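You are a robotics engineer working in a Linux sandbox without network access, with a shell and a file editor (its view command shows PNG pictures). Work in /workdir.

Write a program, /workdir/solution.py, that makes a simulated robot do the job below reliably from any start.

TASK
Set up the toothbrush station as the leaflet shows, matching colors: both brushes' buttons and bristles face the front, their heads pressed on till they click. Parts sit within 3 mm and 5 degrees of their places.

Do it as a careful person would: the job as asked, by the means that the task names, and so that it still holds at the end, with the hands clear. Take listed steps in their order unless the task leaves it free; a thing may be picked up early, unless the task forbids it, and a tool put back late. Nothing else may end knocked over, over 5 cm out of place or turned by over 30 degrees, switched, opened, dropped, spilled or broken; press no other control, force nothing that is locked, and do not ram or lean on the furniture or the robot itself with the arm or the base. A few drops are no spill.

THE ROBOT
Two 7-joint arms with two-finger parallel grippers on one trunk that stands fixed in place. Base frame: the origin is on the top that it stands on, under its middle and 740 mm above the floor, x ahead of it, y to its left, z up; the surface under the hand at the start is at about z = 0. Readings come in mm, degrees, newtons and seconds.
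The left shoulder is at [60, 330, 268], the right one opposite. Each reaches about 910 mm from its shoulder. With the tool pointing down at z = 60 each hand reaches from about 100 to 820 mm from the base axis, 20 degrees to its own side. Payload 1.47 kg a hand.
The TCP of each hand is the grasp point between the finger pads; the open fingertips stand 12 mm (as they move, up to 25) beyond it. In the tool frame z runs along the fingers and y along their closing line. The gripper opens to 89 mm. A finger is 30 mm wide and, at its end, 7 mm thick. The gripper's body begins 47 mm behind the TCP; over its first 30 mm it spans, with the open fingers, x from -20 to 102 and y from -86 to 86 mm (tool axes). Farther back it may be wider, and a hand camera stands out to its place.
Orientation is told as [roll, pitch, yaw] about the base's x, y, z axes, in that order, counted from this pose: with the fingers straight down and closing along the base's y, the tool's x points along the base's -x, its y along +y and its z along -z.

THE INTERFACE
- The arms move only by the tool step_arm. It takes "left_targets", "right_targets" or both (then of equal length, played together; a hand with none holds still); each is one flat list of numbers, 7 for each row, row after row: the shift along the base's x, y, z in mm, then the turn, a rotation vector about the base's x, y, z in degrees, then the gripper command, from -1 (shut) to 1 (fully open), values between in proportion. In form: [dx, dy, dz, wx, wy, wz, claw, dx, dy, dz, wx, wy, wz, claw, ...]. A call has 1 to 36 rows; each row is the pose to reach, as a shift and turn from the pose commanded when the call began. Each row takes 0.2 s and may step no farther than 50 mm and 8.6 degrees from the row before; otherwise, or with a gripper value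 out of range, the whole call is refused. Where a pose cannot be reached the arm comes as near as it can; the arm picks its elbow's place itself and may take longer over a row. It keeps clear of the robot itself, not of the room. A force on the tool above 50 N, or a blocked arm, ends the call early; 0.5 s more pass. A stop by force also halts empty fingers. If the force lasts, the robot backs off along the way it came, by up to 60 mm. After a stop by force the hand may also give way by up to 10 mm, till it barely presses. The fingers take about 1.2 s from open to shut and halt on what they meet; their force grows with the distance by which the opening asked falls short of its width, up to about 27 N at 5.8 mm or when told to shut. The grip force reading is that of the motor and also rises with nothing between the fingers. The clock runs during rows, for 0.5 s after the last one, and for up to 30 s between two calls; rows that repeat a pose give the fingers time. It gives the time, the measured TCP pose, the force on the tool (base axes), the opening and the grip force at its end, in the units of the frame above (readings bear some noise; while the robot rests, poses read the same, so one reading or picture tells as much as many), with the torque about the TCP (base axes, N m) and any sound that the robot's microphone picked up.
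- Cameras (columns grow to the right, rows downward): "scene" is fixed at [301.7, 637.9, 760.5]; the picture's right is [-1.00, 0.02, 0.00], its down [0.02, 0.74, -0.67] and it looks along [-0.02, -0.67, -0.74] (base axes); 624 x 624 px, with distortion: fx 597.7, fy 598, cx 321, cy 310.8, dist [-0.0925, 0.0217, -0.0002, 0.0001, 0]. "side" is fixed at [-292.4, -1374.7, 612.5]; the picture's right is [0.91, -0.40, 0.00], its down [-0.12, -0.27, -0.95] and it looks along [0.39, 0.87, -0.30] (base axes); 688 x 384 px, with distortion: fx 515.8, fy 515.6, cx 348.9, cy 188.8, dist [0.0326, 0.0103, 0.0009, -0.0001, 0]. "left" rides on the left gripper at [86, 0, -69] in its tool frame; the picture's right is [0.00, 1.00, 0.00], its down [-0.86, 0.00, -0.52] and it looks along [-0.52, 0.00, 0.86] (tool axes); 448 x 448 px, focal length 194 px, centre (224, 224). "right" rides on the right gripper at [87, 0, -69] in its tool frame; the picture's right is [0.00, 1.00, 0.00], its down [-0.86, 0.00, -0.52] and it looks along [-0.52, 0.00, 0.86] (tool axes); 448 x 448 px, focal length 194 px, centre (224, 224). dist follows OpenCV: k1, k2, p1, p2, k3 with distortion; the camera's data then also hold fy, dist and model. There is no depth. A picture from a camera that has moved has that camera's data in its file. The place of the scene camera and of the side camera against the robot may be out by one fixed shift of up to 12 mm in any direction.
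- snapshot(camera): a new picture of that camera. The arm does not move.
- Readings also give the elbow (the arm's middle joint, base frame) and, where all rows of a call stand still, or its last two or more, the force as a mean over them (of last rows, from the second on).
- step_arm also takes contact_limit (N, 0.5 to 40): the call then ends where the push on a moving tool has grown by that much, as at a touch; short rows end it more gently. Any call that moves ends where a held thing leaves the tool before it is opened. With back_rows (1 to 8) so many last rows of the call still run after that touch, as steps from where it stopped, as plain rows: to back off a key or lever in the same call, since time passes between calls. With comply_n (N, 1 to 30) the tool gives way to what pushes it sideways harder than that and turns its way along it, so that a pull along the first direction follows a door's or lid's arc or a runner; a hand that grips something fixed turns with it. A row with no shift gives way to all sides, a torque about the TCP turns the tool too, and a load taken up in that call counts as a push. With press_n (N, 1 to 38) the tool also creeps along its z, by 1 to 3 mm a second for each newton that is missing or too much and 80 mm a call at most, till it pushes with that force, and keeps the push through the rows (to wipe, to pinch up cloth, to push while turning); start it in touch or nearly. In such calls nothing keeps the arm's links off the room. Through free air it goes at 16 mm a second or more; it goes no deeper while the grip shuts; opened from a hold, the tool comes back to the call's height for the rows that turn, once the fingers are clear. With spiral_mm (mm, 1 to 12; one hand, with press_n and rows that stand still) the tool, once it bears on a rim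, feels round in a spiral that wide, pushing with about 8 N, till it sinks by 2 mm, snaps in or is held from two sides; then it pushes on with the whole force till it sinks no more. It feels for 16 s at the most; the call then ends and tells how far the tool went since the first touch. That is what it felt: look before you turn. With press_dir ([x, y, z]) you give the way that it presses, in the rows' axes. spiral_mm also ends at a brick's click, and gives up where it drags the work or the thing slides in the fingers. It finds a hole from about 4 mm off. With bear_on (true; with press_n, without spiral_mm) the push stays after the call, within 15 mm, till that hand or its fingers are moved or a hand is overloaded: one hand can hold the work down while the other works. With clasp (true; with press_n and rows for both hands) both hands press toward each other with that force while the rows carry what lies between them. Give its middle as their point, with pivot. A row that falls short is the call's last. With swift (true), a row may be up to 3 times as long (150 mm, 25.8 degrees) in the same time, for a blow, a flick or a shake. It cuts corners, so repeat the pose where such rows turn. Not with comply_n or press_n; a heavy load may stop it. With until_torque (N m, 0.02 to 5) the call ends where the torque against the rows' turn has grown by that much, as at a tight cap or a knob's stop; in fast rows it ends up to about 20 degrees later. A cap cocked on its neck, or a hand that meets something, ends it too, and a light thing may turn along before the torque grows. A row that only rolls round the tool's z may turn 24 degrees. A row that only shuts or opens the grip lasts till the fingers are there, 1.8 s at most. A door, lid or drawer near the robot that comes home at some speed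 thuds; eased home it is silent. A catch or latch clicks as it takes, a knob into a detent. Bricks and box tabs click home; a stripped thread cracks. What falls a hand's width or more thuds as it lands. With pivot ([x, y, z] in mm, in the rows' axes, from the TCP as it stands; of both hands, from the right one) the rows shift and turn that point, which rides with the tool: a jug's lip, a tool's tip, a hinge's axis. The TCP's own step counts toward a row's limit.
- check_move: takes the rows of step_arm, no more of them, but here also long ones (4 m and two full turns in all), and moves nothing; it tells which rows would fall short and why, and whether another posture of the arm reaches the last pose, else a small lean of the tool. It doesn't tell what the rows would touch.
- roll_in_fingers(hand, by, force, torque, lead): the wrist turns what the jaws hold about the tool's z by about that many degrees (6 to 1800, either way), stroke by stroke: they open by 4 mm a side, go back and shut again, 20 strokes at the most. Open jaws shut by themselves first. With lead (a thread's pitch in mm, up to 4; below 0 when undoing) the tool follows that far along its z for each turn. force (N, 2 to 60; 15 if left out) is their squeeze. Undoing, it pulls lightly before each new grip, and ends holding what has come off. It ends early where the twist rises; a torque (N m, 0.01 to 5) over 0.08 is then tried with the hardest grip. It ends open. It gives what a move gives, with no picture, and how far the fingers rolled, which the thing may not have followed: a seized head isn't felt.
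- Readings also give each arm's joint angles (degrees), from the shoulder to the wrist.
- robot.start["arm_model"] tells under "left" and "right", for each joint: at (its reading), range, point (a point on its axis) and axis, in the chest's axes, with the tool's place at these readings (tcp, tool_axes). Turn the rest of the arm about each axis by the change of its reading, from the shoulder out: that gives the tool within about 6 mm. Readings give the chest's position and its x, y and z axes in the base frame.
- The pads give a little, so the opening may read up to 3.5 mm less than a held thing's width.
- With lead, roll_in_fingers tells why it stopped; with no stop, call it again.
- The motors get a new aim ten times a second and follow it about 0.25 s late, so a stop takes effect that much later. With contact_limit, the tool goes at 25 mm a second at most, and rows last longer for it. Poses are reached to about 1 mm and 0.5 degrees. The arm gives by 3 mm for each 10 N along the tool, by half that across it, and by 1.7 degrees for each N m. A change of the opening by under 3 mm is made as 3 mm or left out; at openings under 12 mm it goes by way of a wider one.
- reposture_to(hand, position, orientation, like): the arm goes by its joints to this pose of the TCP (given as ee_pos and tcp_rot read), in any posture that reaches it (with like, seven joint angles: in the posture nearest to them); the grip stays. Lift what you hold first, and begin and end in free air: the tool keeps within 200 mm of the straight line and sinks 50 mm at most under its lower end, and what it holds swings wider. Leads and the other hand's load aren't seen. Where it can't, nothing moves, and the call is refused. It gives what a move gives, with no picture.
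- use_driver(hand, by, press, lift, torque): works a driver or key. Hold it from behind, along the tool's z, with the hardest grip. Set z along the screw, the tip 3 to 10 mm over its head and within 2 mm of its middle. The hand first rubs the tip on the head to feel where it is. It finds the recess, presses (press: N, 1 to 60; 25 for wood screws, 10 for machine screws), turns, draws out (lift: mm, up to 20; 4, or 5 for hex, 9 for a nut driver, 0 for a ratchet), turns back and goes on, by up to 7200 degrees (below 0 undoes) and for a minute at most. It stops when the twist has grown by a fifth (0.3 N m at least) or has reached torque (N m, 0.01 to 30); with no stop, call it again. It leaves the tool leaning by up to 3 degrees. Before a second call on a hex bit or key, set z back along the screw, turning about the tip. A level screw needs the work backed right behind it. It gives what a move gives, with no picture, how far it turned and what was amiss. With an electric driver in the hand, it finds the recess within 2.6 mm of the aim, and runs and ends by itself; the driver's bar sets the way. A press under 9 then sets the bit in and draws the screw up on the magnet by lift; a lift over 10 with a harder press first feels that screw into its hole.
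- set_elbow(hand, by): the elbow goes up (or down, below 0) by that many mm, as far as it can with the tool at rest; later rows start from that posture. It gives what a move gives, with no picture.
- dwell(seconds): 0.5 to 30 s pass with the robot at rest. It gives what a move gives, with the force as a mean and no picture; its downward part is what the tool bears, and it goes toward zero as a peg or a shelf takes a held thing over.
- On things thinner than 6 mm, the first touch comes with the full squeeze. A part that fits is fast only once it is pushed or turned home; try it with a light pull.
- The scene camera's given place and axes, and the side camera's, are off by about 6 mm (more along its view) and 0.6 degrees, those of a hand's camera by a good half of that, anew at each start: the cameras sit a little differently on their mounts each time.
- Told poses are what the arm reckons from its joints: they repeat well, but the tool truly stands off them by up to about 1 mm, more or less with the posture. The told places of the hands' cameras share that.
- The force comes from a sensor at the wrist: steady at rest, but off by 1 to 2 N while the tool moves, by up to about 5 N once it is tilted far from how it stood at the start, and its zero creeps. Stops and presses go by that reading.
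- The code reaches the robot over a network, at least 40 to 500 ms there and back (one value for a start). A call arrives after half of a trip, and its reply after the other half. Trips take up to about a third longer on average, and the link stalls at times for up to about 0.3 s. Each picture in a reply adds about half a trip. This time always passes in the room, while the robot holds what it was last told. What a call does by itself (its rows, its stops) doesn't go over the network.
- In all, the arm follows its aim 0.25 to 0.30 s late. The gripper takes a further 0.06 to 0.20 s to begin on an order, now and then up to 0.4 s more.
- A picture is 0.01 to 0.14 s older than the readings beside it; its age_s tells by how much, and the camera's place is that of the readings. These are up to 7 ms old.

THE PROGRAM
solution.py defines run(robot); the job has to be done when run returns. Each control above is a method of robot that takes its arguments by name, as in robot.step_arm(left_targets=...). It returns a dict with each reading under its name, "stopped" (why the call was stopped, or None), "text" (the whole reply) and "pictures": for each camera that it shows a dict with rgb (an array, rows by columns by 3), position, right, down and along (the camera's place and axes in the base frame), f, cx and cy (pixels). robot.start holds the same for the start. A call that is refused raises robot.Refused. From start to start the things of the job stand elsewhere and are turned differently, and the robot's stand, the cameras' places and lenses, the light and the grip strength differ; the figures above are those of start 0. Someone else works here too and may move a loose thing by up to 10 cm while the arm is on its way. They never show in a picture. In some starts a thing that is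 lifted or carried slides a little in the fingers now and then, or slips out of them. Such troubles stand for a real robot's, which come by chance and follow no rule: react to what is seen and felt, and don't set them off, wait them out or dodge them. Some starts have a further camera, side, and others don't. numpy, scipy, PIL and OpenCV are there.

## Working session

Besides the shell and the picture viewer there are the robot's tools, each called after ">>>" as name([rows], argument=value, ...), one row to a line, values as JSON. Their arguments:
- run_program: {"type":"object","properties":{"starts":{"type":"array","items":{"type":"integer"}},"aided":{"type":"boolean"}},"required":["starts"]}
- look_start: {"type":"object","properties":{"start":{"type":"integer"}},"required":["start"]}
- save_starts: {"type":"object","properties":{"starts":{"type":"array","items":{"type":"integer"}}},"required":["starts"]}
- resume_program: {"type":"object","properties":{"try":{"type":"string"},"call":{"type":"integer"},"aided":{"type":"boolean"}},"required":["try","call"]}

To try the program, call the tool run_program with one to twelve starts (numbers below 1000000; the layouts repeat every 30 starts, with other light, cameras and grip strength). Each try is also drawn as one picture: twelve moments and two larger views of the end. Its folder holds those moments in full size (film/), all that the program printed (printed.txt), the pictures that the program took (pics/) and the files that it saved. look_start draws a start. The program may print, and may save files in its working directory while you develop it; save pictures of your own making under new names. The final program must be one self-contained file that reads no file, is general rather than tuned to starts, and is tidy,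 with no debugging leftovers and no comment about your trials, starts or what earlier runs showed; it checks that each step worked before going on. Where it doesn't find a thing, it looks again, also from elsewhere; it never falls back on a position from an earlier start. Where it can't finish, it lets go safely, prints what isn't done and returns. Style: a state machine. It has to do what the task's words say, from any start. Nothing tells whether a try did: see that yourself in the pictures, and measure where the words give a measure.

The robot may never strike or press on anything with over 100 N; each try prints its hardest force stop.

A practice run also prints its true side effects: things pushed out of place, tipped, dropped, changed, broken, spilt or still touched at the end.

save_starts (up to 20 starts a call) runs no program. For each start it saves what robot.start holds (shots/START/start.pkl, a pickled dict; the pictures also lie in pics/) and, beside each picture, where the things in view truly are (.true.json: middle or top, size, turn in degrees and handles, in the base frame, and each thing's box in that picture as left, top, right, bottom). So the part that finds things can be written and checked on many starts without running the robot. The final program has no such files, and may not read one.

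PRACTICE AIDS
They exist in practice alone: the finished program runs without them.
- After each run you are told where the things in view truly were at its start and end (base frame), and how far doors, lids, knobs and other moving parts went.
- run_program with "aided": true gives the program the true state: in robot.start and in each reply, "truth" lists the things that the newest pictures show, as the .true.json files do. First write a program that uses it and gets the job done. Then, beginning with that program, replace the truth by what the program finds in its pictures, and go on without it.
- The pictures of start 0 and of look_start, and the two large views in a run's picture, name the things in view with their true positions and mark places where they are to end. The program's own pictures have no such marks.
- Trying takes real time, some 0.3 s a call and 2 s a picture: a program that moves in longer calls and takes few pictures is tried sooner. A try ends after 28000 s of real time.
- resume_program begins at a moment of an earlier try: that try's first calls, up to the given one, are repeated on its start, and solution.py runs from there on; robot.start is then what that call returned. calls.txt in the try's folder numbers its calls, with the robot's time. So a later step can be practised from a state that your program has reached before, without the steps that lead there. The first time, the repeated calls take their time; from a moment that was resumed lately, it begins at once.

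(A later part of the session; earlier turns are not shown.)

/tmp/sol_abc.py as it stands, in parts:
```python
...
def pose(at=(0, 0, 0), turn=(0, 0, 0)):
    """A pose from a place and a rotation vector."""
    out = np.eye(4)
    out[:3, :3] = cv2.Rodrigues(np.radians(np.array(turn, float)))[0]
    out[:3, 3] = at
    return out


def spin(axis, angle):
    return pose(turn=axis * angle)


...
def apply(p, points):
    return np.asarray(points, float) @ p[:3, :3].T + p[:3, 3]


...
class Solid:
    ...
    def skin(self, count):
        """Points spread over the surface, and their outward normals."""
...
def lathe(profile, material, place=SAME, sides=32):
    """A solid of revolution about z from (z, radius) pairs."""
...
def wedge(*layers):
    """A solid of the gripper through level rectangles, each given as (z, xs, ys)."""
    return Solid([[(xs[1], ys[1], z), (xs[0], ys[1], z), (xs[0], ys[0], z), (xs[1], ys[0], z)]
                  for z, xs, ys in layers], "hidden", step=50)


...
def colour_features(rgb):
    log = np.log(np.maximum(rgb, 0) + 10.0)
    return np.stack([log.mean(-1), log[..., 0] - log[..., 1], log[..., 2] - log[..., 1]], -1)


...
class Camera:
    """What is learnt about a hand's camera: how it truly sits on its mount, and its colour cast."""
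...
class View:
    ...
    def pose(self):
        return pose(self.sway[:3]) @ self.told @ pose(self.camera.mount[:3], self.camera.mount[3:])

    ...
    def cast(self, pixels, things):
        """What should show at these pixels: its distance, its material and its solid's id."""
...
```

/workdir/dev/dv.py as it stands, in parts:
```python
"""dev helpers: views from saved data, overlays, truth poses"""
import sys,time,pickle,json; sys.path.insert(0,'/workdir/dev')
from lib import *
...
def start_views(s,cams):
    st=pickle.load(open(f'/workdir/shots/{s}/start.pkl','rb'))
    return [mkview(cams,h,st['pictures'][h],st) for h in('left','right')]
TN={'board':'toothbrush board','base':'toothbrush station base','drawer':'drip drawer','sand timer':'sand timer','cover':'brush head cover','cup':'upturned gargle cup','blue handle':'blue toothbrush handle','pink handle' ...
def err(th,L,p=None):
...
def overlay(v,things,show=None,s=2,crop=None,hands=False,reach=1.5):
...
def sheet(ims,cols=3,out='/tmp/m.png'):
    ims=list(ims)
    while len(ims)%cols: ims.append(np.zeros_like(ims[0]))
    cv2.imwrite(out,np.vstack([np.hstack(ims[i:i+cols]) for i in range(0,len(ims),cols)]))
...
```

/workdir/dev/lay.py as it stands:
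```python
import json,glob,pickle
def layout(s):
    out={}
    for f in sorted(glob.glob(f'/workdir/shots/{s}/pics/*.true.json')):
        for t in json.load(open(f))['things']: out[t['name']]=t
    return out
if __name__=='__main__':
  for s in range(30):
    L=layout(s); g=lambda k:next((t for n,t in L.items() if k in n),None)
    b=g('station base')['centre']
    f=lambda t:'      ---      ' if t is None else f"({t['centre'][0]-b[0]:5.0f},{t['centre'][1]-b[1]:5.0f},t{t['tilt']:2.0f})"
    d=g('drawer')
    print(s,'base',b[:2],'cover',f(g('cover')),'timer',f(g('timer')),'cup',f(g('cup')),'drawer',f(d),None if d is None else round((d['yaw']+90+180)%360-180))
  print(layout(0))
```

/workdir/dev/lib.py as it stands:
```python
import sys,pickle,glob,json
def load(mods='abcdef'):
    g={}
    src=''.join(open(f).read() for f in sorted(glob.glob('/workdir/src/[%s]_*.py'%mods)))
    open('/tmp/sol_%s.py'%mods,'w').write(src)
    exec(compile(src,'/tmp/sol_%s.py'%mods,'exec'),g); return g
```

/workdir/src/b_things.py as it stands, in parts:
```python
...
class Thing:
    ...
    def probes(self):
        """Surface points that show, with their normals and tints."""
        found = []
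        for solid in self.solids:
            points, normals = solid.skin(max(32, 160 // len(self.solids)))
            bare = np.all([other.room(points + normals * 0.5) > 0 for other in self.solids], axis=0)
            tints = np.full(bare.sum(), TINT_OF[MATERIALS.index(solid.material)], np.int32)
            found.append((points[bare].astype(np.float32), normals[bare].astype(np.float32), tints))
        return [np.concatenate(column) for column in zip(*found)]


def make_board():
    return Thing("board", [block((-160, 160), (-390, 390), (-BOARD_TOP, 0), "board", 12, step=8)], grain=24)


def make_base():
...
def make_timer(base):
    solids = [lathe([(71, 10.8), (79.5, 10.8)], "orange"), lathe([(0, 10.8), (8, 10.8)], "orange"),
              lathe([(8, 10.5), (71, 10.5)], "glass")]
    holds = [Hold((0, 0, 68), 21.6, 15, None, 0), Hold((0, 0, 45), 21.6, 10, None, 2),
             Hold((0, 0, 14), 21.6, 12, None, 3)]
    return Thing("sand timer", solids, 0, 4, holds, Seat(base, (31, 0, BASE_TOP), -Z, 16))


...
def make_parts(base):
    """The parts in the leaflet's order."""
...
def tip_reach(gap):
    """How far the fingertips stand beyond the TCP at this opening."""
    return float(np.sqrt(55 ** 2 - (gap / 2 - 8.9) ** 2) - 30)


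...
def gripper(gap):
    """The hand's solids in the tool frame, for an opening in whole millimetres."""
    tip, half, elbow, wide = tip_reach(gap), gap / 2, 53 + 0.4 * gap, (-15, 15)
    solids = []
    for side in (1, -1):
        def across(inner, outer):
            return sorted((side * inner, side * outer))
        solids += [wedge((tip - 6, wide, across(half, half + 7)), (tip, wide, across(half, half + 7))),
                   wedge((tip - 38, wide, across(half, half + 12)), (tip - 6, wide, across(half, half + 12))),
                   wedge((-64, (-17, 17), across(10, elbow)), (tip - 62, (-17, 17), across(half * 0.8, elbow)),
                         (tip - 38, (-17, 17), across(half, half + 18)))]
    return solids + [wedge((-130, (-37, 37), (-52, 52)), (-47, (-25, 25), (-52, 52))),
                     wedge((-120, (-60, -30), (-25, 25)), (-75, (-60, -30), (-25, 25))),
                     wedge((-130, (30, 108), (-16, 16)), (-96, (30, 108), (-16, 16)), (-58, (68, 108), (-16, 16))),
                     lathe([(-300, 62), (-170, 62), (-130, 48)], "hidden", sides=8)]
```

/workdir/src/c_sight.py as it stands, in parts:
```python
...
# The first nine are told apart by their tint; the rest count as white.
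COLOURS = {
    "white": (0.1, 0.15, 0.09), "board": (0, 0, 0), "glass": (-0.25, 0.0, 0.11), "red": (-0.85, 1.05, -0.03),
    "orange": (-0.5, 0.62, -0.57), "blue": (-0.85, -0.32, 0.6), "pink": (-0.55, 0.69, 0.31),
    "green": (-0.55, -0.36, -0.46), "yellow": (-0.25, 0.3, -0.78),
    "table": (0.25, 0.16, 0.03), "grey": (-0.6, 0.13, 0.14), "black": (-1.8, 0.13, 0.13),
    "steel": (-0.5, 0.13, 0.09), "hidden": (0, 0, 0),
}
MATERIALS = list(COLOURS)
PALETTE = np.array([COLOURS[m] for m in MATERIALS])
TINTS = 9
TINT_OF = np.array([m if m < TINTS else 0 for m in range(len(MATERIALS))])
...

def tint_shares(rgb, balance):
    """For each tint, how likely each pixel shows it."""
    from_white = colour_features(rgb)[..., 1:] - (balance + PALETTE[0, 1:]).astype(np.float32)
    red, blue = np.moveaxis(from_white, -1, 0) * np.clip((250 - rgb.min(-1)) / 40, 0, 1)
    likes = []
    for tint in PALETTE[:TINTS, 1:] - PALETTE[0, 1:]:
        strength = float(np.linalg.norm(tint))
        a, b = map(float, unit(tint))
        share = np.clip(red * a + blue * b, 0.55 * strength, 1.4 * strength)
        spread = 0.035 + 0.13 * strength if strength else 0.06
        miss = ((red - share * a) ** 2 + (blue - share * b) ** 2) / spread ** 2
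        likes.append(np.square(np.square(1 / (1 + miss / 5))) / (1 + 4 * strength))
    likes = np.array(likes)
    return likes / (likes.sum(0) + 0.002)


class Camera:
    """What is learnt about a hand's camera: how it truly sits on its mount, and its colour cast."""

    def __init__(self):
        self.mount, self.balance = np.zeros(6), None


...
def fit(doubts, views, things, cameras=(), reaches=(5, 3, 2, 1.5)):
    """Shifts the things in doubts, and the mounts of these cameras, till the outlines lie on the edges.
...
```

View /tmp/m.png

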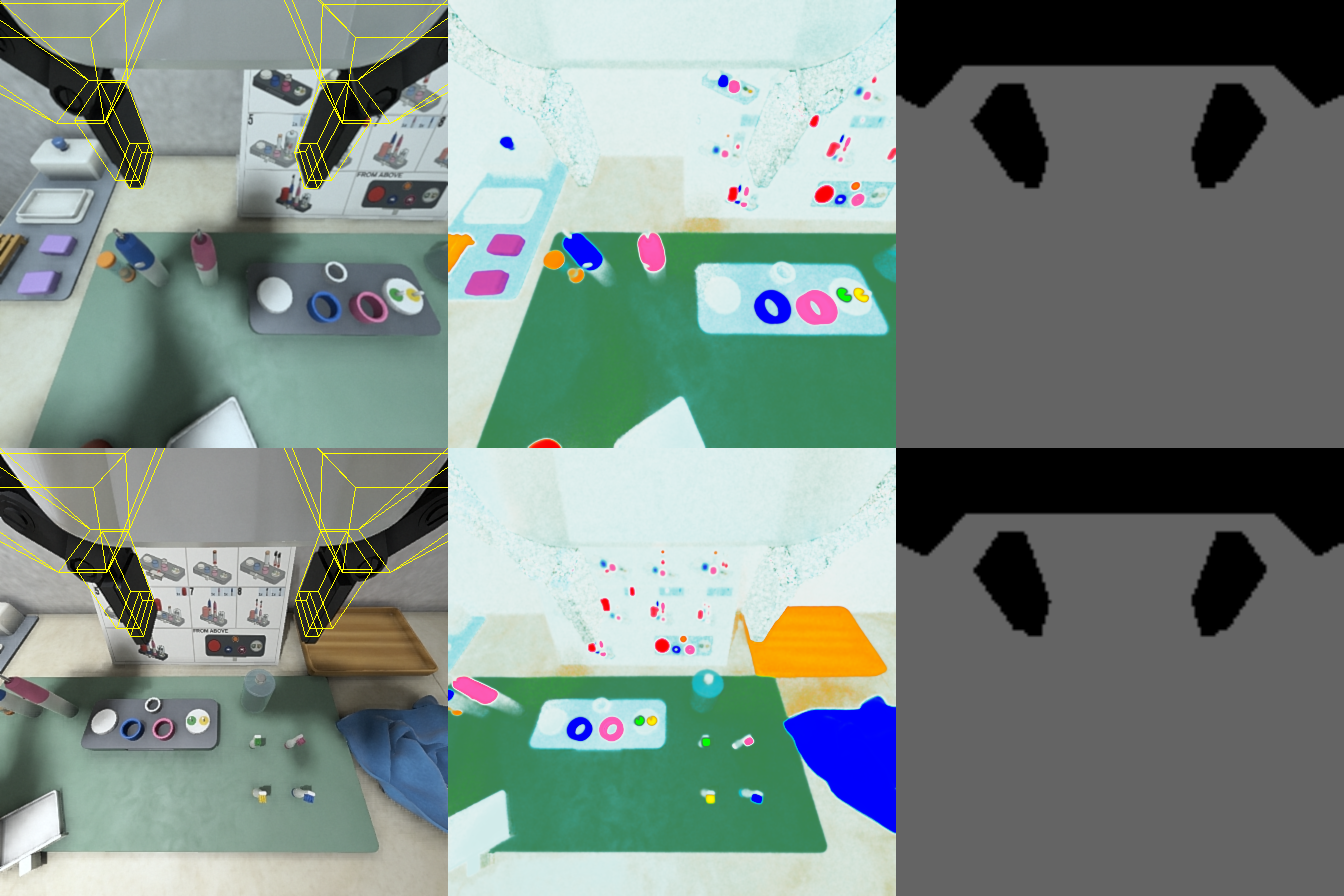

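```bash
cd /workdir; python3 - <<'E'
p='/workdir/src/b_things.py'; s=open(p).read()
a=s.index("                   wedge((-64, (-17, 17)"); b=s.index("    return solids + [wedge((-130")
s=s[:a]+'''                   wedge((tip - 58, link, across(half, elbow)), (tip - 38, link, across(half, half + 18))),
                   wedge((-70, link, across(10, elbow)), (tip - 58, link, across(half, elbow)))]
'''+s[b:]
s=s.replace("tip, half, elbow, wide = tip_reach(gap), gap / 2, 53 + 0.4 * gap, (-15, 15)","tip, half, elbow, wide, link = tip_reach(gap), gap / 2, 53 + 0.4 * gap, (-15, 15), (-17, 17)")
open(p,'w').write(s)
E
cd dev; cat >> dv.py <<'E'
def true_things(L):
    board=make_board(); base=make_base(); parts=make_parts(base); out=[]
    for th in [board,base]+parts:
        t=L.get(TN[th.name])
        if t is None or (t.get('tilt',0)>3 and th.name!='drawer'): continue
        R=spin(Z,t['yaw']+90); th.pose=pose(np.array(t['centre'])-apply(R,th.middle))@R
        if th is board: th.pose[2,3]=8
        out.append(th)
    return out
E
cat > /tmp/d.py <<'E'
import sys; sys.path.insert(0,'/workdir/dev')
from dv import *
import collections
S=collections.defaultdict(list); mounts={}
for s in range(30):
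    cams={'left':Camera(),'right':Camera()}; V=start_views(s,cams); T=true_things(layout(s))
    r=fit({t:(.3,.3,.3,.1,.1,.2) for t in T if t.name in('board','base','cup','blue handle','pink handle')},V,T,list(cams.values()),reaches=(8,5,3,2))
    mounts[s]={h:c.mount for h,c in cams.items()}
    print(s,cams['left'].mount,cams['right'].mount,[round(float(x[0]),2) for x in r.values()],[v.balance.round(2).tolist() for v in V])
    for v in V:
        g=np.stack(np.meshgrid(np.arange(448),np.arange(448)),-1).reshape(-1,2); d,m,i=v.cast(g,T)
        F=colour_features(cv2.GaussianBlur(v.rgb,(0,0),.7)); F[...,1:]-=v.balance
        for th in T:
            for so in th.solids:
                k=cv2.erode((i==id(so)).reshape(448,448).astype(np.uint8),np.ones((3,3)))>0
                if k.sum()>3: f=F[k]; S[(th.name.split()[-1],so.material)].append(f[np.random.choice(len(f),min(len(f),60))])
pickle.dump(mounts,open('/workdir/dev/mounts.pkl','wb'))
im=np.full((1000,1100,3),255,np.uint8); rng=np.random.default_rng(1)
def px(f): return int(400+f[0]*520),int(450-f[1]*480)
for k,f in S.items():
    f=np.vstack(f); print(k,len(f),np.round(np.quantile(f[:,1:],[.1,.5,.9],axis=0).T,2).tolist())
    c=tuple(int(x) for x in rng.integers(0,220,3))
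    for q in f[rng.choice(len(f),min(len(f),900))]: cv2.circle(im,px(q[1:]),1,c,-1)
    cv2.putText(im,'/'.join(k),px(np.median(f[:,1:],0)),0,.4,(0,0,0))
cv2.imwrite('/tmp/m.png',im)
E
python3 /tmp/d.py | sed 's/0000[0-9]*//g; s/9999[0-9]*/9/g'
```

```text
0 [-0.1 -0.4 -9.6 -0.1 -0.1 -0.3] [-5.  -1.5 -1.7 -0.   0.4  0.2] [0.98, 0.78, 0.88, 0.86, 0.88] [[-0.14, -0.17], [-0.17, -0.14]]
1 [-1.7 -5.3 -0.  -0.2 -0.1  0.4] [-2.8  1.   2.8 -0.   0.6  0.1] [0.98, 0.79, 0.0, 0.87, 0.88] [[-0.09, -0.209], [-0.129, -0.159]]
2 [ 0.1 -2.7  1.6  0.1 -0.1 -0. ] [-6.2 -1.9  5.7 -0.2  0.6  0.3] [0.97, 0.68, 0.82, 0.85, 0.65] [[-0.07, -0.239], [-0.09, -0.209]]
3 [-0.2  0.6 -0.3 -0.4  0.3 -0.4] [-1.9  3.1 -6.6  0.   0.6  0.2] [0.98, 0.79, 1.0, 0.84, 0.9] [[-0.23, -0.07], [-0.17, -0.09]]
4 [-2.2  4.4 -7.2  0.1  0.1 -0.2] [-4.2 -2.1 -0.5 -0.6  0.   0.5] [0.96, 0.69, 1.0, 0.84, 0.82] [[-0.129, -0.119], [-0.129, -0.119]]
5 [ 0.9 -1.7 -0.1 -0.5  0.2  0.3] [-2.4 -2.1 -1.   0.2 -0.2  0.2] [0.97, 0.79, 0.92, 0.87, 0.88] [[-0.14, -0.159], [-0.14, -0.17]]
6 [ 1.2  0.3 -0.6  0.2 -0.3 -0.2] [-1.3 -3.4 -4.1 -0.5  0.6  0.6] [0.89, 0.73, 0.92, 0.8] [[-0.15, -0.15], [-0.17, -0.14]]
7 [-2.3 -1.4 -2.7 -0.1 -0.2 -0. ] [-7.   1.3 -1.4 -0.   0.2  0. ] [0.94, 0.68, 0.81, 0.89, 0.71] [[-0.14, -0.159], [-0.14, -0.17]]
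8 [ 2.9  0.1 -4.7 -0.4  0.3 -0.1] [-3.2 -3.1 -2.3 -0.1 -0.2 -0.2] [0.97, 0.79, 0.89, 0.86, 0.88] [[-0.14, -0.159], [-0.15, -0.14]]
9 [ 1.6 -0.2  3.1 -0.1  0.   0.1] [-5.2 -2.2  5.4 -0.4  0.4 -0. ] [0.76, 0.67, 1.0, 0.84, 0.51] [[-0.119, -0.15], [-0.109, -0.15]]
10 [-0.7  0.2 -5.9  0.2 -0.4 -0.1] [-1.1  0.6  2.8  0.4 -0.2  0.2] [0.93, 0.7, 0.95, 0.85, 0.94] [[-0.14, -0.15], [-0.129, -0.14]]
11 [-3.9  0.7 -2.5  0.  -0.3  0.1] [-4.  -0.1 -1.6  0.  -0.  -0.1] [0.98, 0.76, 0.96, 0.89, 0.91] [[-0.079, -0.219], [-0.1, -0.189]]
12 [ 0.2  0.4 -4.9  0.1 -0.  -0.2] [-1.1 -2.1  0.6  0.6 -0.3  0.6] [0.97, 0.85, 0.93, 0.91, 0.92] [[-0.18, -0.119], [-0.14, -0.129]]
13 [-0.6  0.7  1.3  0.  -0.1  0.1] [-0.4  0.4  0.6  0.2  0.1 -0.2] [0.95, 0.86, 0.98, 0.87, 0.85] [[-0.129, -0.209], [0.019, -0.28]]
14 [-0.4  0.9 -0.4 -0.2  0.1  0.4] [-4.   0.8 -2.3  0.2 -0.2  0.2] [0.94, 0.59, 0.98, 0.9, 0.88] [[-0.129, -0.15], [-0.14, -0.14]]
15 [ 1.4 -0.5 -6.1 -0.3 -0.4  0.3] [-4.1  0.6 -5.4 -0.1  0.3 -0. ] [0.96, 0.83, 0.0, 0.89, 0.91] [[-0.079, -0.18], [-0.119, -0.159]]
16 [-2.2  0.8  2.   0.3  0.2  0.1] [ 0.5 -4.5  1.8  0.1 -0.   0.2] [0.97, 0.83, 0.0, 0.82, 0.85] [[-0.15, -0.17], [-0.109, -0.18]]
17 [ 0.4  0.  -2.6 -0.  -0.1  0.5] [ 2.8 -5.8  4.   0.2  0.  -0. ] [0.87, 0.83, 1.0, 0.83, 0.84] [[-0.109, -0.18], [-0.109, -0.159]]
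18 [-2.8  1.4  1.2 -0.1  0.1 -0.1] [-2.9  0.   0.9  0.2 -0.3 -0.2] [0.77, 0.67, 0.91, 0.9] [[-0.129, -0.219], [-0.1, -0.209]]
19 [-3.3 -1.3  1.1 -0.3 -0.3  0. ] [-4.7  3.   0.6  0.1  0.2  0.1] [0.92, 0.67, 0.46, 0.42, 0.24] [[-0.109, -0.189], [-0.209, -0.109]]
20 [ 4.7 -1.2 -4.  -0.1 -0.4  0. ] [-0.5 -0.2 -1.9 -0.2  0.4  0.3] [0.92, 0.76, 0.85, 0.91, 0.81] [[-0.119, -0.2], [-0.129, -0.2]]
21 [-1.1  1.9  2.5 -0.2  0.2  0.1] [-0.7 -0.7 -2.5 -0.   0.2  0. ] [0.97, 0.76, 0.0, 0.75, 0.85] [[-0.17, -0.109], [-0.129, -0.15]]
22 [-4.5  1.3 -3.7 -0.1 -0.1  0. ] [ 0.7  2.9  1.6  1.  -0.5 -0.1] [0.94, 0.59, 0.0, 0.54, 0.51] [[-0.17, -0.159], [-0.129, -0.159]]
23 [-0.6  2.3  1.1  0.1 -0.3 -0.1] [-3.8  2.6 -3.5 -0.1 -0.2 -0. ] [0.98, 0.73, 0.98, 0.92, 0.88] [[-0.039, -0.2], [-0.119, -0.159]]
24 [ 0.5 -0.6 -9.2 -0.   0.3  0.5] [-1.3 -3.6 -2.1  0.   0.   0.1] [0.97, 0.78, 0.94, 0.87, 0.84] [[-0.07, -0.2], [-0.129, -0.17]]
25 [-3.8  0.2  3.5  0.  -0.1  0.2] [ 0.5  0.1  1.8 -0.   0.4 -0.1] [0.93, 0.76, 0.91, 0.87, 0.76] [[-0.14, -0.18], [-0.14, -0.159]]
26 [-0.7  0.6 -2.6 -0.1  0.1  0.3] [-3.  -0.1 11.8  0.6  0.4 -0.1] [0.84, 0.68, 0.0, 0.79, 0.76] [[-0.129, -0.159], [-0.159, -0.15]]
27 [ 2.8 -2.4  1.4 -0.1  0.3  0.1] [-4.6 -1.2 -7.7 -0.2  0.3  0.3] [0.96, 0.77, 0.77, 0.87, 0.85] [[-0.109, -0.23], [-0.119, -0.209]]
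28 [ 3.3  3.6 -4.8  0.2 -0.  -0.3] [-1.5 -3.2  2.3  0.1  0.2  0.1] [0.92, 0.77, 0.97, 0.93, 0.93] [[-0.15, -0.15], [-0.17, -0.129]]
29 [ 2.  -1.3  4.4 -0.1 -0.4  0.1] [-0.6 -0.5 -5.6 -0.5  0.2  0.5] [0.79, 0.4, 0.0, 0.58, 0.38] [[-0.14, -0.17], [-0.079, -0.159]]
('board', 'board') 3600 [[-0.02, 0.0, 0.02], [-0.03, 0.0, 0.02]]
('base', 'pink') 3480 [[0.16, 0.59, 0.81], [0.16, 0.31, 0.39]]
('base', 'blue') 3480 [[-0.29, -0.11, 0.14], [0.16, 0.51, 0.64]]
('base', 'grey') 3600 [[0.12, 0.14, 0.15], [0.1, 0.14, 0.16]]
('base', 'white') 11034 [[0.12, 0.16, 0.18], [0.05, 0.11, 0.14]]
('base', 'green') 1829 [[-0.38, -0.25, -0.07], [-0.48, -0.34, -0.14]]
('base', 'yellow') 1825 [[0.21, 0.26, 0.29], [-0.89, -0.58, -0.27]]
('drawer', 'white') 4335 [[0.07, 0.15, 0.17], [0.02, 0.1, 0.15]]
('timer', 'orange') 2366 [[0.42, 0.59, 0.66], [-0.63, -0.51, -0.26]]
('timer', 'glass') 2364 [[0.01, 0.13, 0.26], [-0.08, 0.0, 0.07]]
('head', 'green') 1901 [[-0.43, -0.26, -0.11], [-0.53, -0.32, -0.15]]
('head', 'white') 10341 [[0.08, 0.12, 0.15], [0.01, 0.06, 0.09]]
('head', 'yellow') 1524 [[0.2, 0.25, 0.3], [-0.96, -0.6, -0.21]]
('cover', 'white') 2324 [[0.11, 0.15, 0.16], [0.05, 0.09, 0.12]]
('cover', 'glass') 3451 [[-0.03, 0.0, 0.06], [0.02, 0.07, 0.11]]
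('cup', 'red') 1320 [[0.7, 1.03, 1.13], [-0.13, -0.07, -0.0]]
('handle', 'blue') 1861 [[-0.35, -0.29, -0.14], [0.47, 0.59, 0.63]]
('handle', 'white') 5333 [[0.04, 0.1, 0.14], [-0.01, 0.03, 0.08]]
('handle', 'steel') 1288 [[0.09, 0.17, 0.35], [0.03, 0.09, 0.27]]
('handle', 'pink') 2236 [[0.56, 0.68, 0.71], [0.22, 0.3, 0.36]]
('head', 'blue') 913 [[-0.28, -0.22, -0.08], [0.36, 0.56, 0.62]]
('head', 'pink') 906 [[0.46, 0.62, 0.71], [0.22, 0.31, 0.36]]
```

View /tmp/m.png

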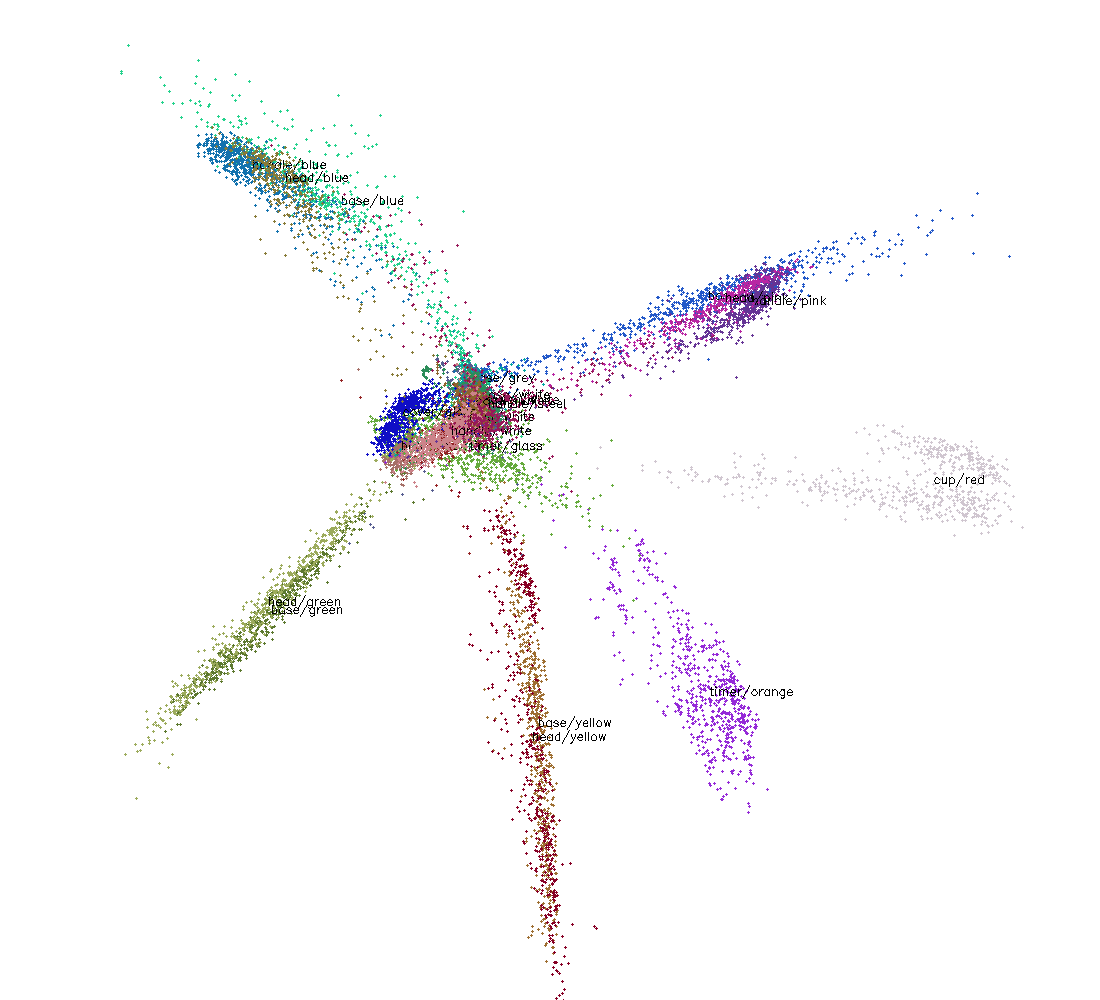

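```bash
cd /workdir; python3 - <<'E'
p='/workdir/src/c_sight.py'; s=open(p).read()
a=s.index('def tint_shares'); b=s.index('class Camera')
s=s[:a]+'''def tint_shares(rgb, balance):
    """For each tint, how likely each pixel shows it. Strong colours may be paler or deeper than listed."""
    from_white = colour_features(rgb)[..., 1:] - (balance + PALETTE[0, 1:]).astype(np.float32)
    red, blue = np.moveaxis(from_white, -1, 0) * np.clip((252 - rgb.min(-1)) / 25, 0, 1)
    likes = []
    for (a, b), spread in zip((PALETTE[:TINTS, 1:] - PALETTE[0, 1:]).tolist(), SPREADS):
        strength = a * a + b * b
        share = np.clip((red * a + blue * b) / strength, 0.45, 1.4) if strength > 0.1 else 1
        miss = ((red - share * a) ** 2 + (blue - share * b) ** 2) / spread ** 2
        likes.append(np.square(np.square(np.square(1 / (1 + miss / 12)))) * (0.2 if strength > 0.1 else 1))
    likes = np.array(likes)
    return likes / (likes.sum(0) + 1e-4)


'''+s[b:]
a=s.index('COLOURS = {'); b=s.index('MATERIALS = list')
s=s[:a]+'''COLOURS = {
    "white": (0.1, 0.135, 0.08), "board": (0, 0, 0), "glass": (-0.25, 0.0, 0.09), "red": (-0.85, 1.05, -0.06),
    "orange": (-0.5, 0.62, -0.55), "blue": (-0.85, -0.29, 0.6), "pink": (-0.55, 0.69, 0.31),
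    "green": (-0.55, -0.36, -0.44), "yellow": (-0.25, 0.28, -0.78),
    "table": (0.25, 0.16, 0.03), "grey": (-0.6, 0.14, 0.14), "black": (-1.8, 0.13, 0.13),
    "steel": (-0.5, 0.15, 0.09), "tube": (-0.2, 0.1, 0.02), "hidden": (0, 0, 0),
}
SPREADS = (0.05, 0.027, 0.027, 0.09, 0.09, 0.1, 0.08, 0.07, 0.08)
'''+s[b:]
s=s.replace("TINTS = 9","TINTS = len(SPREADS)")
open(p,'w').write(s)
p='/workdir/src/b_things.py'; s=open(p).read()
s=s.replace('lathe([(8, 10.5), (71, 10.5)], "glass")','lathe([(8, 10.5), (71, 10.5)], "tube")')
s=s.replace("solid.skin(max(32, 160 // len(self.solids)))","solid.skin(max(32, 160 // len(self.solids), int(2 * solid.radius)))")
open(p,'w').write(s)
E
cd dev; cat > /tmp/d.py <<'E'
import sys; sys.path.insert(0,'/workdir/dev')
from dv import *
SHOW=np.array([(255,255,255),(60,120,80),(0,200,220),(255,0,0),(255,130,0),(0,0,255),(255,100,200),(0,255,0),(255,255,0)],float)
ims=[]
for s in (19,29,13):
    cams={'left':Camera(),'right':Camera()}; V=start_views(s,cams); T=true_things(layout(s))
    r=fit({t:(.3,.3,.3,.1,.1,.2) for t in T if t.name in('board','base','cup','blue handle','pink handle')},V,T,list(cams.values()),reaches=(8,5,3,2))
    print([v.sway for v in V])
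    for v in V: ims+=[overlay(v,T,s=1,crop=(0,0,448,330)),np.einsum('mij,mc->ijc',v.tints,SHOW).astype(np.uint8)[:330][::-1,::-1,::-1]]
sheet(ims,4)
E
python3 /tmp/d.py
```

```text
[array([-0. , -0.1, -0. ,  0.3]), array([ 0. , -0.1,  0. , -0.4])]
[array([-0. ,  0. , -0. , -0.2]), array([-0. , -0. ,  0. ,  0.5])]
[array([ 0., -0., -0.,  0.]), array([ 0. , -0. , -0. ,  0.1])]
```

View /tmp/m.png

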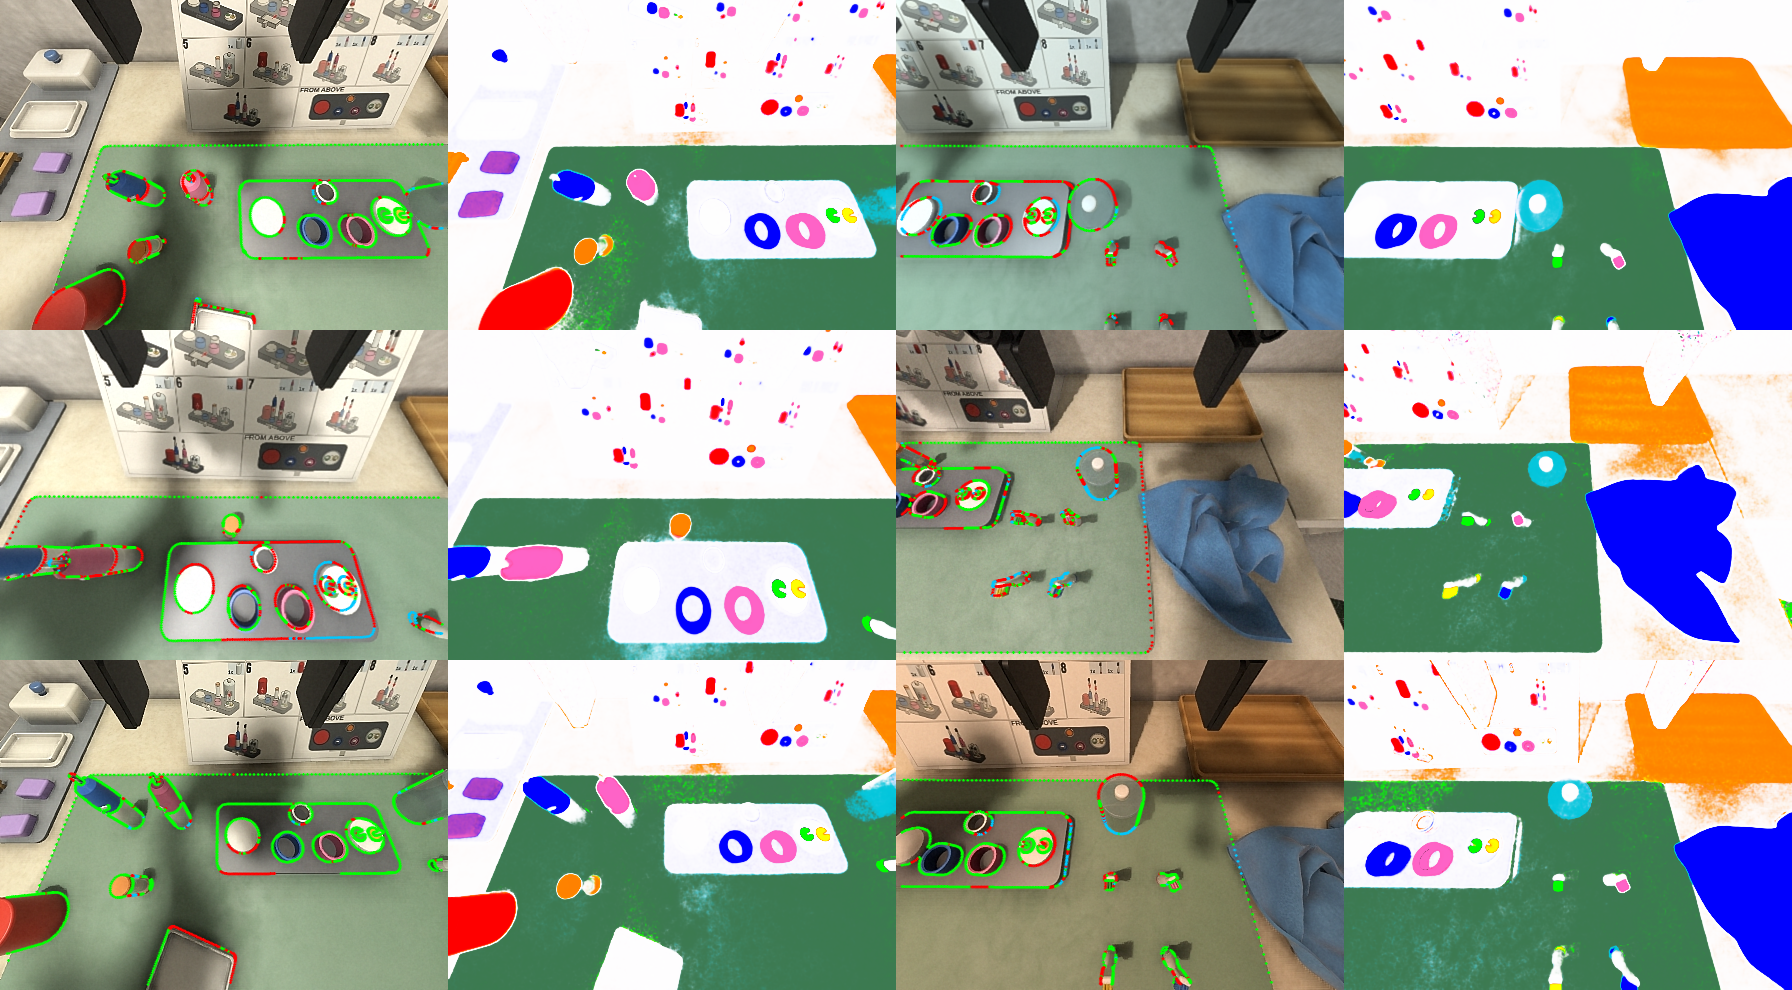

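```bash
cd /workdir/dev; python3 - <<'E'
import pickle
for s in range(30):
    st=pickle.load(open(f'/workdir/shots/{s}/start.pkl','rb'))
    print(s,[{k:(v.shape if k=='rgb' else v) for k,v in st['pictures'][h].items() if k not in('position','right','down','along')} for h in('left','right')])
E
```

```text
0 [{'f': 193.8, 'cx': 224.0, 'cy': 224.0, 'age_s': 0.025, 'rgb': (448, 448, 3)}, {'f': 193.8, 'cx': 224.0, 'cy': 224.0, 'age_s': 0.049, 'rgb': (448, 448, 3)}]
1 [{'f': 193.8, 'cx': 224.0, 'cy': 224.0, 'age_s': 0.013, 'rgb': (448, 448, 3)}, {'f': 193.8, 'cx': 224.0, 'cy': 224.0, 'age_s': 0.047, 'rgb': (448, 448, 3)}]
2 [{'f': 193.8, 'cx': 224.0, 'cy': 224.0, 'age_s': 0.091, 'rgb': (448, 448, 3)}, {'f': 193.8, 'cx': 224.0, 'cy': 224.0, 'age_s': 0.095, 'rgb': (448, 448, 3)}]
3 [{'f': 193.8, 'cx': 224.0, 'cy': 224.0, 'age_s': 0.031, 'rgb': (448, 448, 3)}, {'f': 193.8, 'cx': 224.0, 'cy': 224.0, 'age_s': 0.021, 'rgb': (448, 448, 3)}]
4 [{'f': 193.8, 'cx': 224.0, 'cy': 224.0, 'age_s': 0.051, 'rgb': (448, 448, 3)}, {'f': 193.8, 'cx': 224.0, 'cy': 224.0, 'age_s': 0.027, 'rgb': (448, 448, 3)}]
5 [{'f': 193.8, 'cx': 224.0, 'cy': 224.0, 'age_s': 0.101, 'rgb': (448, 448, 3)}, {'f': 193.8, 'cx': 224.0, 'cy': 224.0, 'age_s': 0.091, 'rgb': (448, 448, 3)}]
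6 [{'f': 193.8, 'cx': 224.0, 'cy': 224.0, 'age_s': 0.044, 'rgb': (448, 448, 3)}, {'f': 193.8, 'cx': 224.0, 'cy': 224.0, 'age_s': 0.037, 'rgb': (448, 448, 3)}]
7 [{'f': 193.8, 'cx': 224.0, 'cy': 224.0, 'age_s': 0.102, 'rgb': (448, 448, 3)}, {'f': 193.8, 'cx': 224.0, 'cy': 224.0, 'age_s': 0.08, 'rgb': (448, 448, 3)}]
8 [{'f': 193.8, 'cx': 224.0, 'cy': 224.0, 'age_s': 0.085, 'rgb': (448, 448, 3)}, {'f': 193.8, 'cx': 224.0, 'cy': 224.0, 'age_s': 0.08, 'rgb': (448, 448, 3)}]
9 [{'f': 193.8, 'cx': 224.0, 'cy': 224.0, 'age_s': 0.097, 'rgb': (448, 448, 3)}, {'f': 193.8, 'cx': 224.0, 'cy': 224.0, 'age_s': 0.092, 'rgb': (448, 448, 3)}]
10 [{'f': 193.8, 'cx': 224.0, 'cy': 224.0, 'age_s': 0.088, 'rgb': (448, 448, 3)}, {'f': 193.8, 'cx': 224.0, 'cy': 224.0, 'age_s': 0.066, 'rgb': (448, 448, 3)}]
11 [{'f': 193.8, 'cx': 224.0, 'cy': 224.0, 'age_s': 0.041, 'rgb': (448, 448, 3)}, {'f': 193.8, 'cx': 224.0, 'cy': 224.0, 'age_s': 0.05, 'rgb': (448, 448, 3)}]
12 [{'f': 193.8, 'cx': 224.0, 'cy': 224.0, 'age_s': 0.019, 'rgb': (448, 448, 3)}, {'f': 193.8, 'cx': 224.0, 'cy': 224.0, 'age_s': 0.032, 'rgb': (448, 448, 3)}]
13 [{'f': 193.8, 'cx': 224.0, 'cy': 224.0, 'age_s': 0.054, 'rgb': (448, 448, 3)}, {'f': 193.8, 'cx': 224.0, 'cy': 224.0, 'age_s': 0.029, 'rgb': (448, 448, 3)}]
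14 [{'f': 193.8, 'cx': 224.0, 'cy': 224.0, 'age_s': 0.054, 'rgb': (448, 448, 3)}, {'f': 193.8, 'cx': 224.0, 'cy': 224.0, 'age_s': 0.026, 'rgb': (448, 448, 3)}]
15 [{'f': 193.8, 'cx': 224.0, 'cy': 224.0, 'age_s': 0.045, 'rgb': (448, 448, 3)}, {'f': 193.8, 'cx': 224.0, 'cy': 224.0, 'age_s': 0.05, 'rgb': (448, 448, 3)}]
16 [{'f': 193.8, 'cx': 224.0, 'cy': 224.0, 'age_s': 0.036, 'rgb': (448, 448, 3)}, {'f': 193.8, 'cx': 224.0, 'cy': 224.0, 'age_s': 0.044, 'rgb': (448, 448, 3)}]
17 [{'f': 193.8, 'cx': 224.0, 'cy': 224.0, 'age_s': 0.027, 'rgb': (448, 448, 3)}, {'f': 193.8, 'cx': 224.0, 'cy': 224.0, 'age_s': 0.053, 'rgb': (448, 448, 3)}]
18 [{'f': 193.8, 'cx': 224.0, 'cy': 224.0, 'age_s': 0.047, 'rgb': (448, 448, 3)}, {'f': 193.8, 'cx': 224.0, 'cy': 224.0, 'age_s': 0.033, 'rgb': (448, 448, 3)}]
19 [{'f': 193.8, 'cx': 224.0, 'cy': 224.0, 'age_s': 0.037, 'rgb': (448, 448, 3)}, {'f': 193.8, 'cx': 224.0, 'cy': 224.0, 'age_s': 0.032, 'rgb': (448, 448, 3)}]
20 [{'f': 193.8, 'cx': 224.0, 'cy': 224.0, 'age_s': 0.122, 'rgb': (448, 448, 3)}, {'f': 193.8, 'cx': 224.0, 'cy': 224.0, 'age_s': 0.118, 'rgb': (448, 448, 3)}]
21 [{'f': 193.8, 'cx': 224.0, 'cy': 224.0, 'age_s': 0.027, 'rgb': (448, 448, 3)}, {'f': 193.8, 'cx': 224.0, 'cy': 224.0, 'age_s': 0.053, 'rgb': (448, 448, 3)}]
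22 [{'f': 193.8, 'cx': 224.0, 'cy': 224.0, 'age_s': 0.039, 'rgb': (448, 448, 3)}, {'f': 193.8, 'cx': 224.0, 'cy': 224.0, 'age_s': 0.033, 'rgb': (448, 448, 3)}]
23 [{'f': 193.8, 'cx': 224.0, 'cy': 224.0, 'age_s': 0.023, 'rgb': (448, 448, 3)}, {'f': 193.8, 'cx': 224.0, 'cy': 224.0, 'age_s': 0.039, 'rgb': (448, 448, 3)}]
24 [{'f': 193.8, 'cx': 224.0, 'cy': 224.0, 'age_s': 0.029, 'rgb': (448, 448, 3)}, {'f': 193.8, 'cx': 224.0, 'cy': 224.0, 'age_s': 0.046, 'rgb': (448, 448, 3)}]
25 [{'f': 193.8, 'cx': 224.0, 'cy': 224.0, 'age_s': 0.024, 'rgb': (448, 448, 3)}, {'f': 193.8, 'cx': 224.0, 'cy': 224.0, 'age_s': 0.027, 'rgb': (448, 448, 3)}]
26 [{'f': 193.8, 'cx': 224.0, 'cy': 224.0, 'age_s': 0.048, 'rgb': (448, 448, 3)}, {'f': 193.8, 'cx': 224.0, 'cy': 224.0, 'age_s': 0.044, 'rgb': (448, 448, 3)}]
27 [{'f': 193.8, 'cx': 224.0, 'cy': 224.0, 'age_s': 0.052, 'rgb': (448, 448, 3)}, {'f': 193.8, 'cx': 224.0, 'cy': 224.0, 'age_s': 0.022, 'rgb': (448, 448, 3)}]
28 [{'f': 193.8, 'cx': 224.0, 'cy': 224.0, 'age_s': 0.072, 'rgb': (448, 448, 3)}, {'f': 193.8, 'cx': 224.0, 'cy': 224.0, 'age_s': 0.072, 'rgb': (448, 448, 3)}]
29 [{'f': 193.8, 'cx': 224.0, 'cy': 224.0, 'age_s': 0.033, 'rgb': (448, 448, 3)}, {'f': 193.8, 'cx': 224.0, 'cy': 224.0, 'age_s': 0.027, 'rgb': (448, 448, 3)}]
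```

```bash
cd /workdir/dev; cat > /tmp/d.py <<'E'
import sys; sys.path.insert(0,'/workdir/dev')
from dv import *
ims=[]
for s in (19,29,22,9,18,26):
    L=layout(s); print(s,[(L[k]['size'],L[k]['foot_top_z'],L[k]['yaw']) for k in ('toothbrush board','toothbrush station base','pink toothbrush handle')])
    cams={'left':Camera(),'right':Camera()}; V=start_views(s,cams); T=true_things(L)
    for k in range(3):
        r=fit({t:(.3,.3,.3,.1,.1,.2) for t in T if t.name in('board','base','cup','blue handle','pink handle')},V,T,list(cams.values()),reaches=(8,8,5,5,3,2))
        print('  ',cams['left'].mount,cams['right'].mount,[round(float(x[0]),2) for x in r.values()],[v.sway for v in V])
    for v in V: ims+=[overlay(v,T,s=1,crop=(0,0,448,300))]
sheet(ims,4)
E
python3 /tmp/d.py
```

```text
19 [([780.0, 320.0, 21.0], [0.0, 23.0], -90.0), ([260.0, 100.0, 50.0], [9.0, 59.0], -90.0), ([28.0, 28.0, 165.0], [8.0, 174.0], -115.0)]
   [-5.9 -1.8  1.5 -0.4 -0.2  0.1] [-8.9  3.1  3.3  0.2  0.4  0.1] [0.96, 0.82, 0.92, 0.94, 0.85] [array([-0. , -0.1, -0. ,  0.1]), array([ 0.1, -0.1,  0. ,  0. ])]
   [-6.2 -2.   1.6 -0.4 -0.1  0.1] [-8.8  1.2  3.  -0.1  0.4  0.1] [0.96, 0.83, 0.9, 0.93, 0.85] [array([-0. , -0.1, -0. ,  0.1]), array([ 0. , -0.1, -0. ,  0.4])]
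   [-5.9 -2.1  1.6 -0.4 -0.2  0.1] [-8.8  0.9  2.9 -0.1  0.4  0. ] [0.96, 0.85, 0.89, 0.94, 0.86] [array([-0. , -0.1, -0. ,  0.1]), array([ 0. , -0.1, -0. ,  0.5])]
29 [([780.0, 320.0, 21.0], [0.0, 23.0], -90.0), ([260.0, 100.0, 50.0], [9.0, 59.0], -90.0), ([28.0, 28.0, 165.0], [8.0, 174.0], -115.0)]
   [ 0.7 -1.9  9.6  0.1 -0.   0.1] [ 1.   1.  -4.6 -0.4  0.3  0.5] [0.92, 0.79, 0.0, 0.97, 0.86] [array([ 0. ,  0. , -0.1, -0.2]), array([-0.,  0.,  0., -0.])]
   [ 0.9 -2.  10.   0.1 -0.   0. ] [ 1.3  0.8 -4.5 -0.4  0.3  0.4] [0.93, 0.83, 0.0, 0.97, 0.92] [array([ 0. ,  0. , -0.1, -0.2]), array([-0. ,  0. ,  0. , -0.1])]
   [ 0.8 -1.9 10.1  0.1 -0.   0. ] [ 1.3  0.7 -4.5 -0.5  0.3  0.4] [0.93, 0.83, 0.0, 0.97, 0.91] [array([ 0. ,  0. , -0.1, -0.2]), array([-0. ,  0. ,  0. , -0.2])]
22 [([780.0, 320.0, 21.0], [0.0, 23.0], -90.0), ([260.0, 100.0, 50.0], [9.0, 59.0], -90.0), ([28.0, 28.0, 165.0], [8.0, 174.0], -115.0)]
   [-6.6  1.3 -3.9 -0.1  0.   0.1] [ 0.3  0.9  1.9  0.7 -0.5 -0.1] [0.95, 0.68, 0.0, 0.81, 0.94] [array([ 0. , -0.1,  0. , -0.2]), array([ 0.,  0., -0.,  0.])]
   [-6.3  1.1 -3.8 -0.1 -0.   0.1] [-10.5  -2.6   5.3   0.3   0.5   0.2] [0.94, 0.75, 0.0, 0.8, 0.96] [array([ 0. , -0.1,  0. , -0.2]), array([-0. , -0.2, -0.1, -0.2])]
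   [-6.   1.3 -3.4 -0.1 -0.   0. ] [-6.5 -5.5  4.5 -0.1 -0.2  0. ] [0.95, 0.8, 0.0, 0.8, 0.96] [array([ 0. , -0.1,  0. , -0.2]), array([-0.1, -0.1, -0.1,  0.3])]
9 [([780.0, 320.0, 21.0], [0.0, 22.0], -90.0), ([260.0, 100.0, 50.0], [8.0, 59.0], -90.0), ([28.0, 28.0, 165.0], [8.0, 173.0], -115.0)]
   [ 1.8  0.1  3.4 -0.1  0.   0. ] [-6.3 -3.3 10.2 -0.5  0.2 -0. ] [0.86, 0.74, 1.0, 0.85, 0.55] [array([ 0. ,  0. , -0. , -0.1]), array([-0. , -0.1, -0.1,  0.2])]
   [ 1.6 -0.   3.1 -0.1  0.1  0.1] [-4.2 -1.9 11.6 -0.3 -0.2  0. ] [0.96, 0.82, 1.0, 0.9, 0.88] [array([ 0. ,  0. , -0. , -0.1]), array([ 0. , -0.1, -0.1, -0.1])]
   [ 1.5  0.1  2.8 -0.1  0.1  0.1] [-4.4 -2.  11.6 -0.3 -0.1  0.1] [0.96, 0.82, 1.0, 0.9, 0.88] [array([ 0. ,  0. , -0. , -0.1]), array([ 0. , -0.1, -0.1, -0.1])]
18 [([780.0, 320.0, 21.0], [0.0, 23.0], -90.0), ([260.0, 100.0, 50.0], [9.0, 59.0], -90.0), ([28.0, 28.0, 165.0], [8.0, 174.0], -115.0)]
   [-3.4  2.   1.9 -0.   0.2 -0. ] [-5.6 -1.9  1.6 -0.1 -0.1 -0.1] [0.97, 0.81, 0.86, 0.99] [array([ 0. , -0.1,  0. ,  0.1]), array([-0. , -0.1, -0. , -0. ])]
   [-3.3  2.2  1.7 -0.   0.2 -0. ] [-6.  -2.5  1.5 -0.1 -0.  -0.1] [0.97, 0.8, 0.84, 1.0] [array([ 0. , -0.1,  0. ,  0.1]), array([-0. , -0.1, -0. ,  0. ])]
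   [-3.2  2.2  1.6 -0.   0.1 -0. ] [-6.1 -2.8  1.5 -0.2 -0.  -0.1] [0.97, 0.8, 0.84, 1.0] [array([ 0. , -0.1,  0. ,  0.1]), array([-0. , -0.1, -0. ,  0.1])]
26 [([780.0, 320.0, 21.0], [0.0, 23.0], -90.0), ([260.0, 100.0, 50.0], [9.0, 59.0], -90.0), ([28.0, 28.0, 165.0], [8.0, 174.0], -115.0)]
   [ 0.2  0.6 -2.5 -0.1  0.   0.3] [-4.5 -4.5 13.5  0.1  0.3  0.1] [0.97, 0.78, 0.0, 0.79, 0.82] [array([-0. ,  0. ,  0. , -0.2]), array([-0. , -0.1, -0.1, -0.2])]
   [ 0.3  0.7 -2.6 -0.1 -0.   0.3] [-4.1 -4.5 13.5  0.1  0.2  0. ] [0.97, 0.79, 0.0, 0.8, 0.84] [array([-0. ,  0. ,  0. , -0.2]), array([-0. , -0.1, -0.1, -0.2])]
   [ 0.4  0.7 -2.7 -0.1 -0.   0.3] [-4.1 -4.7 13.5  0.1  0.2  0. ] [0.97, 0.79, 0.0, 0.8, 0.84] [array([-0. ,  0. ,  0. , -0.2]), array([-0. , -0.1, -0.1, -0.2])]
```

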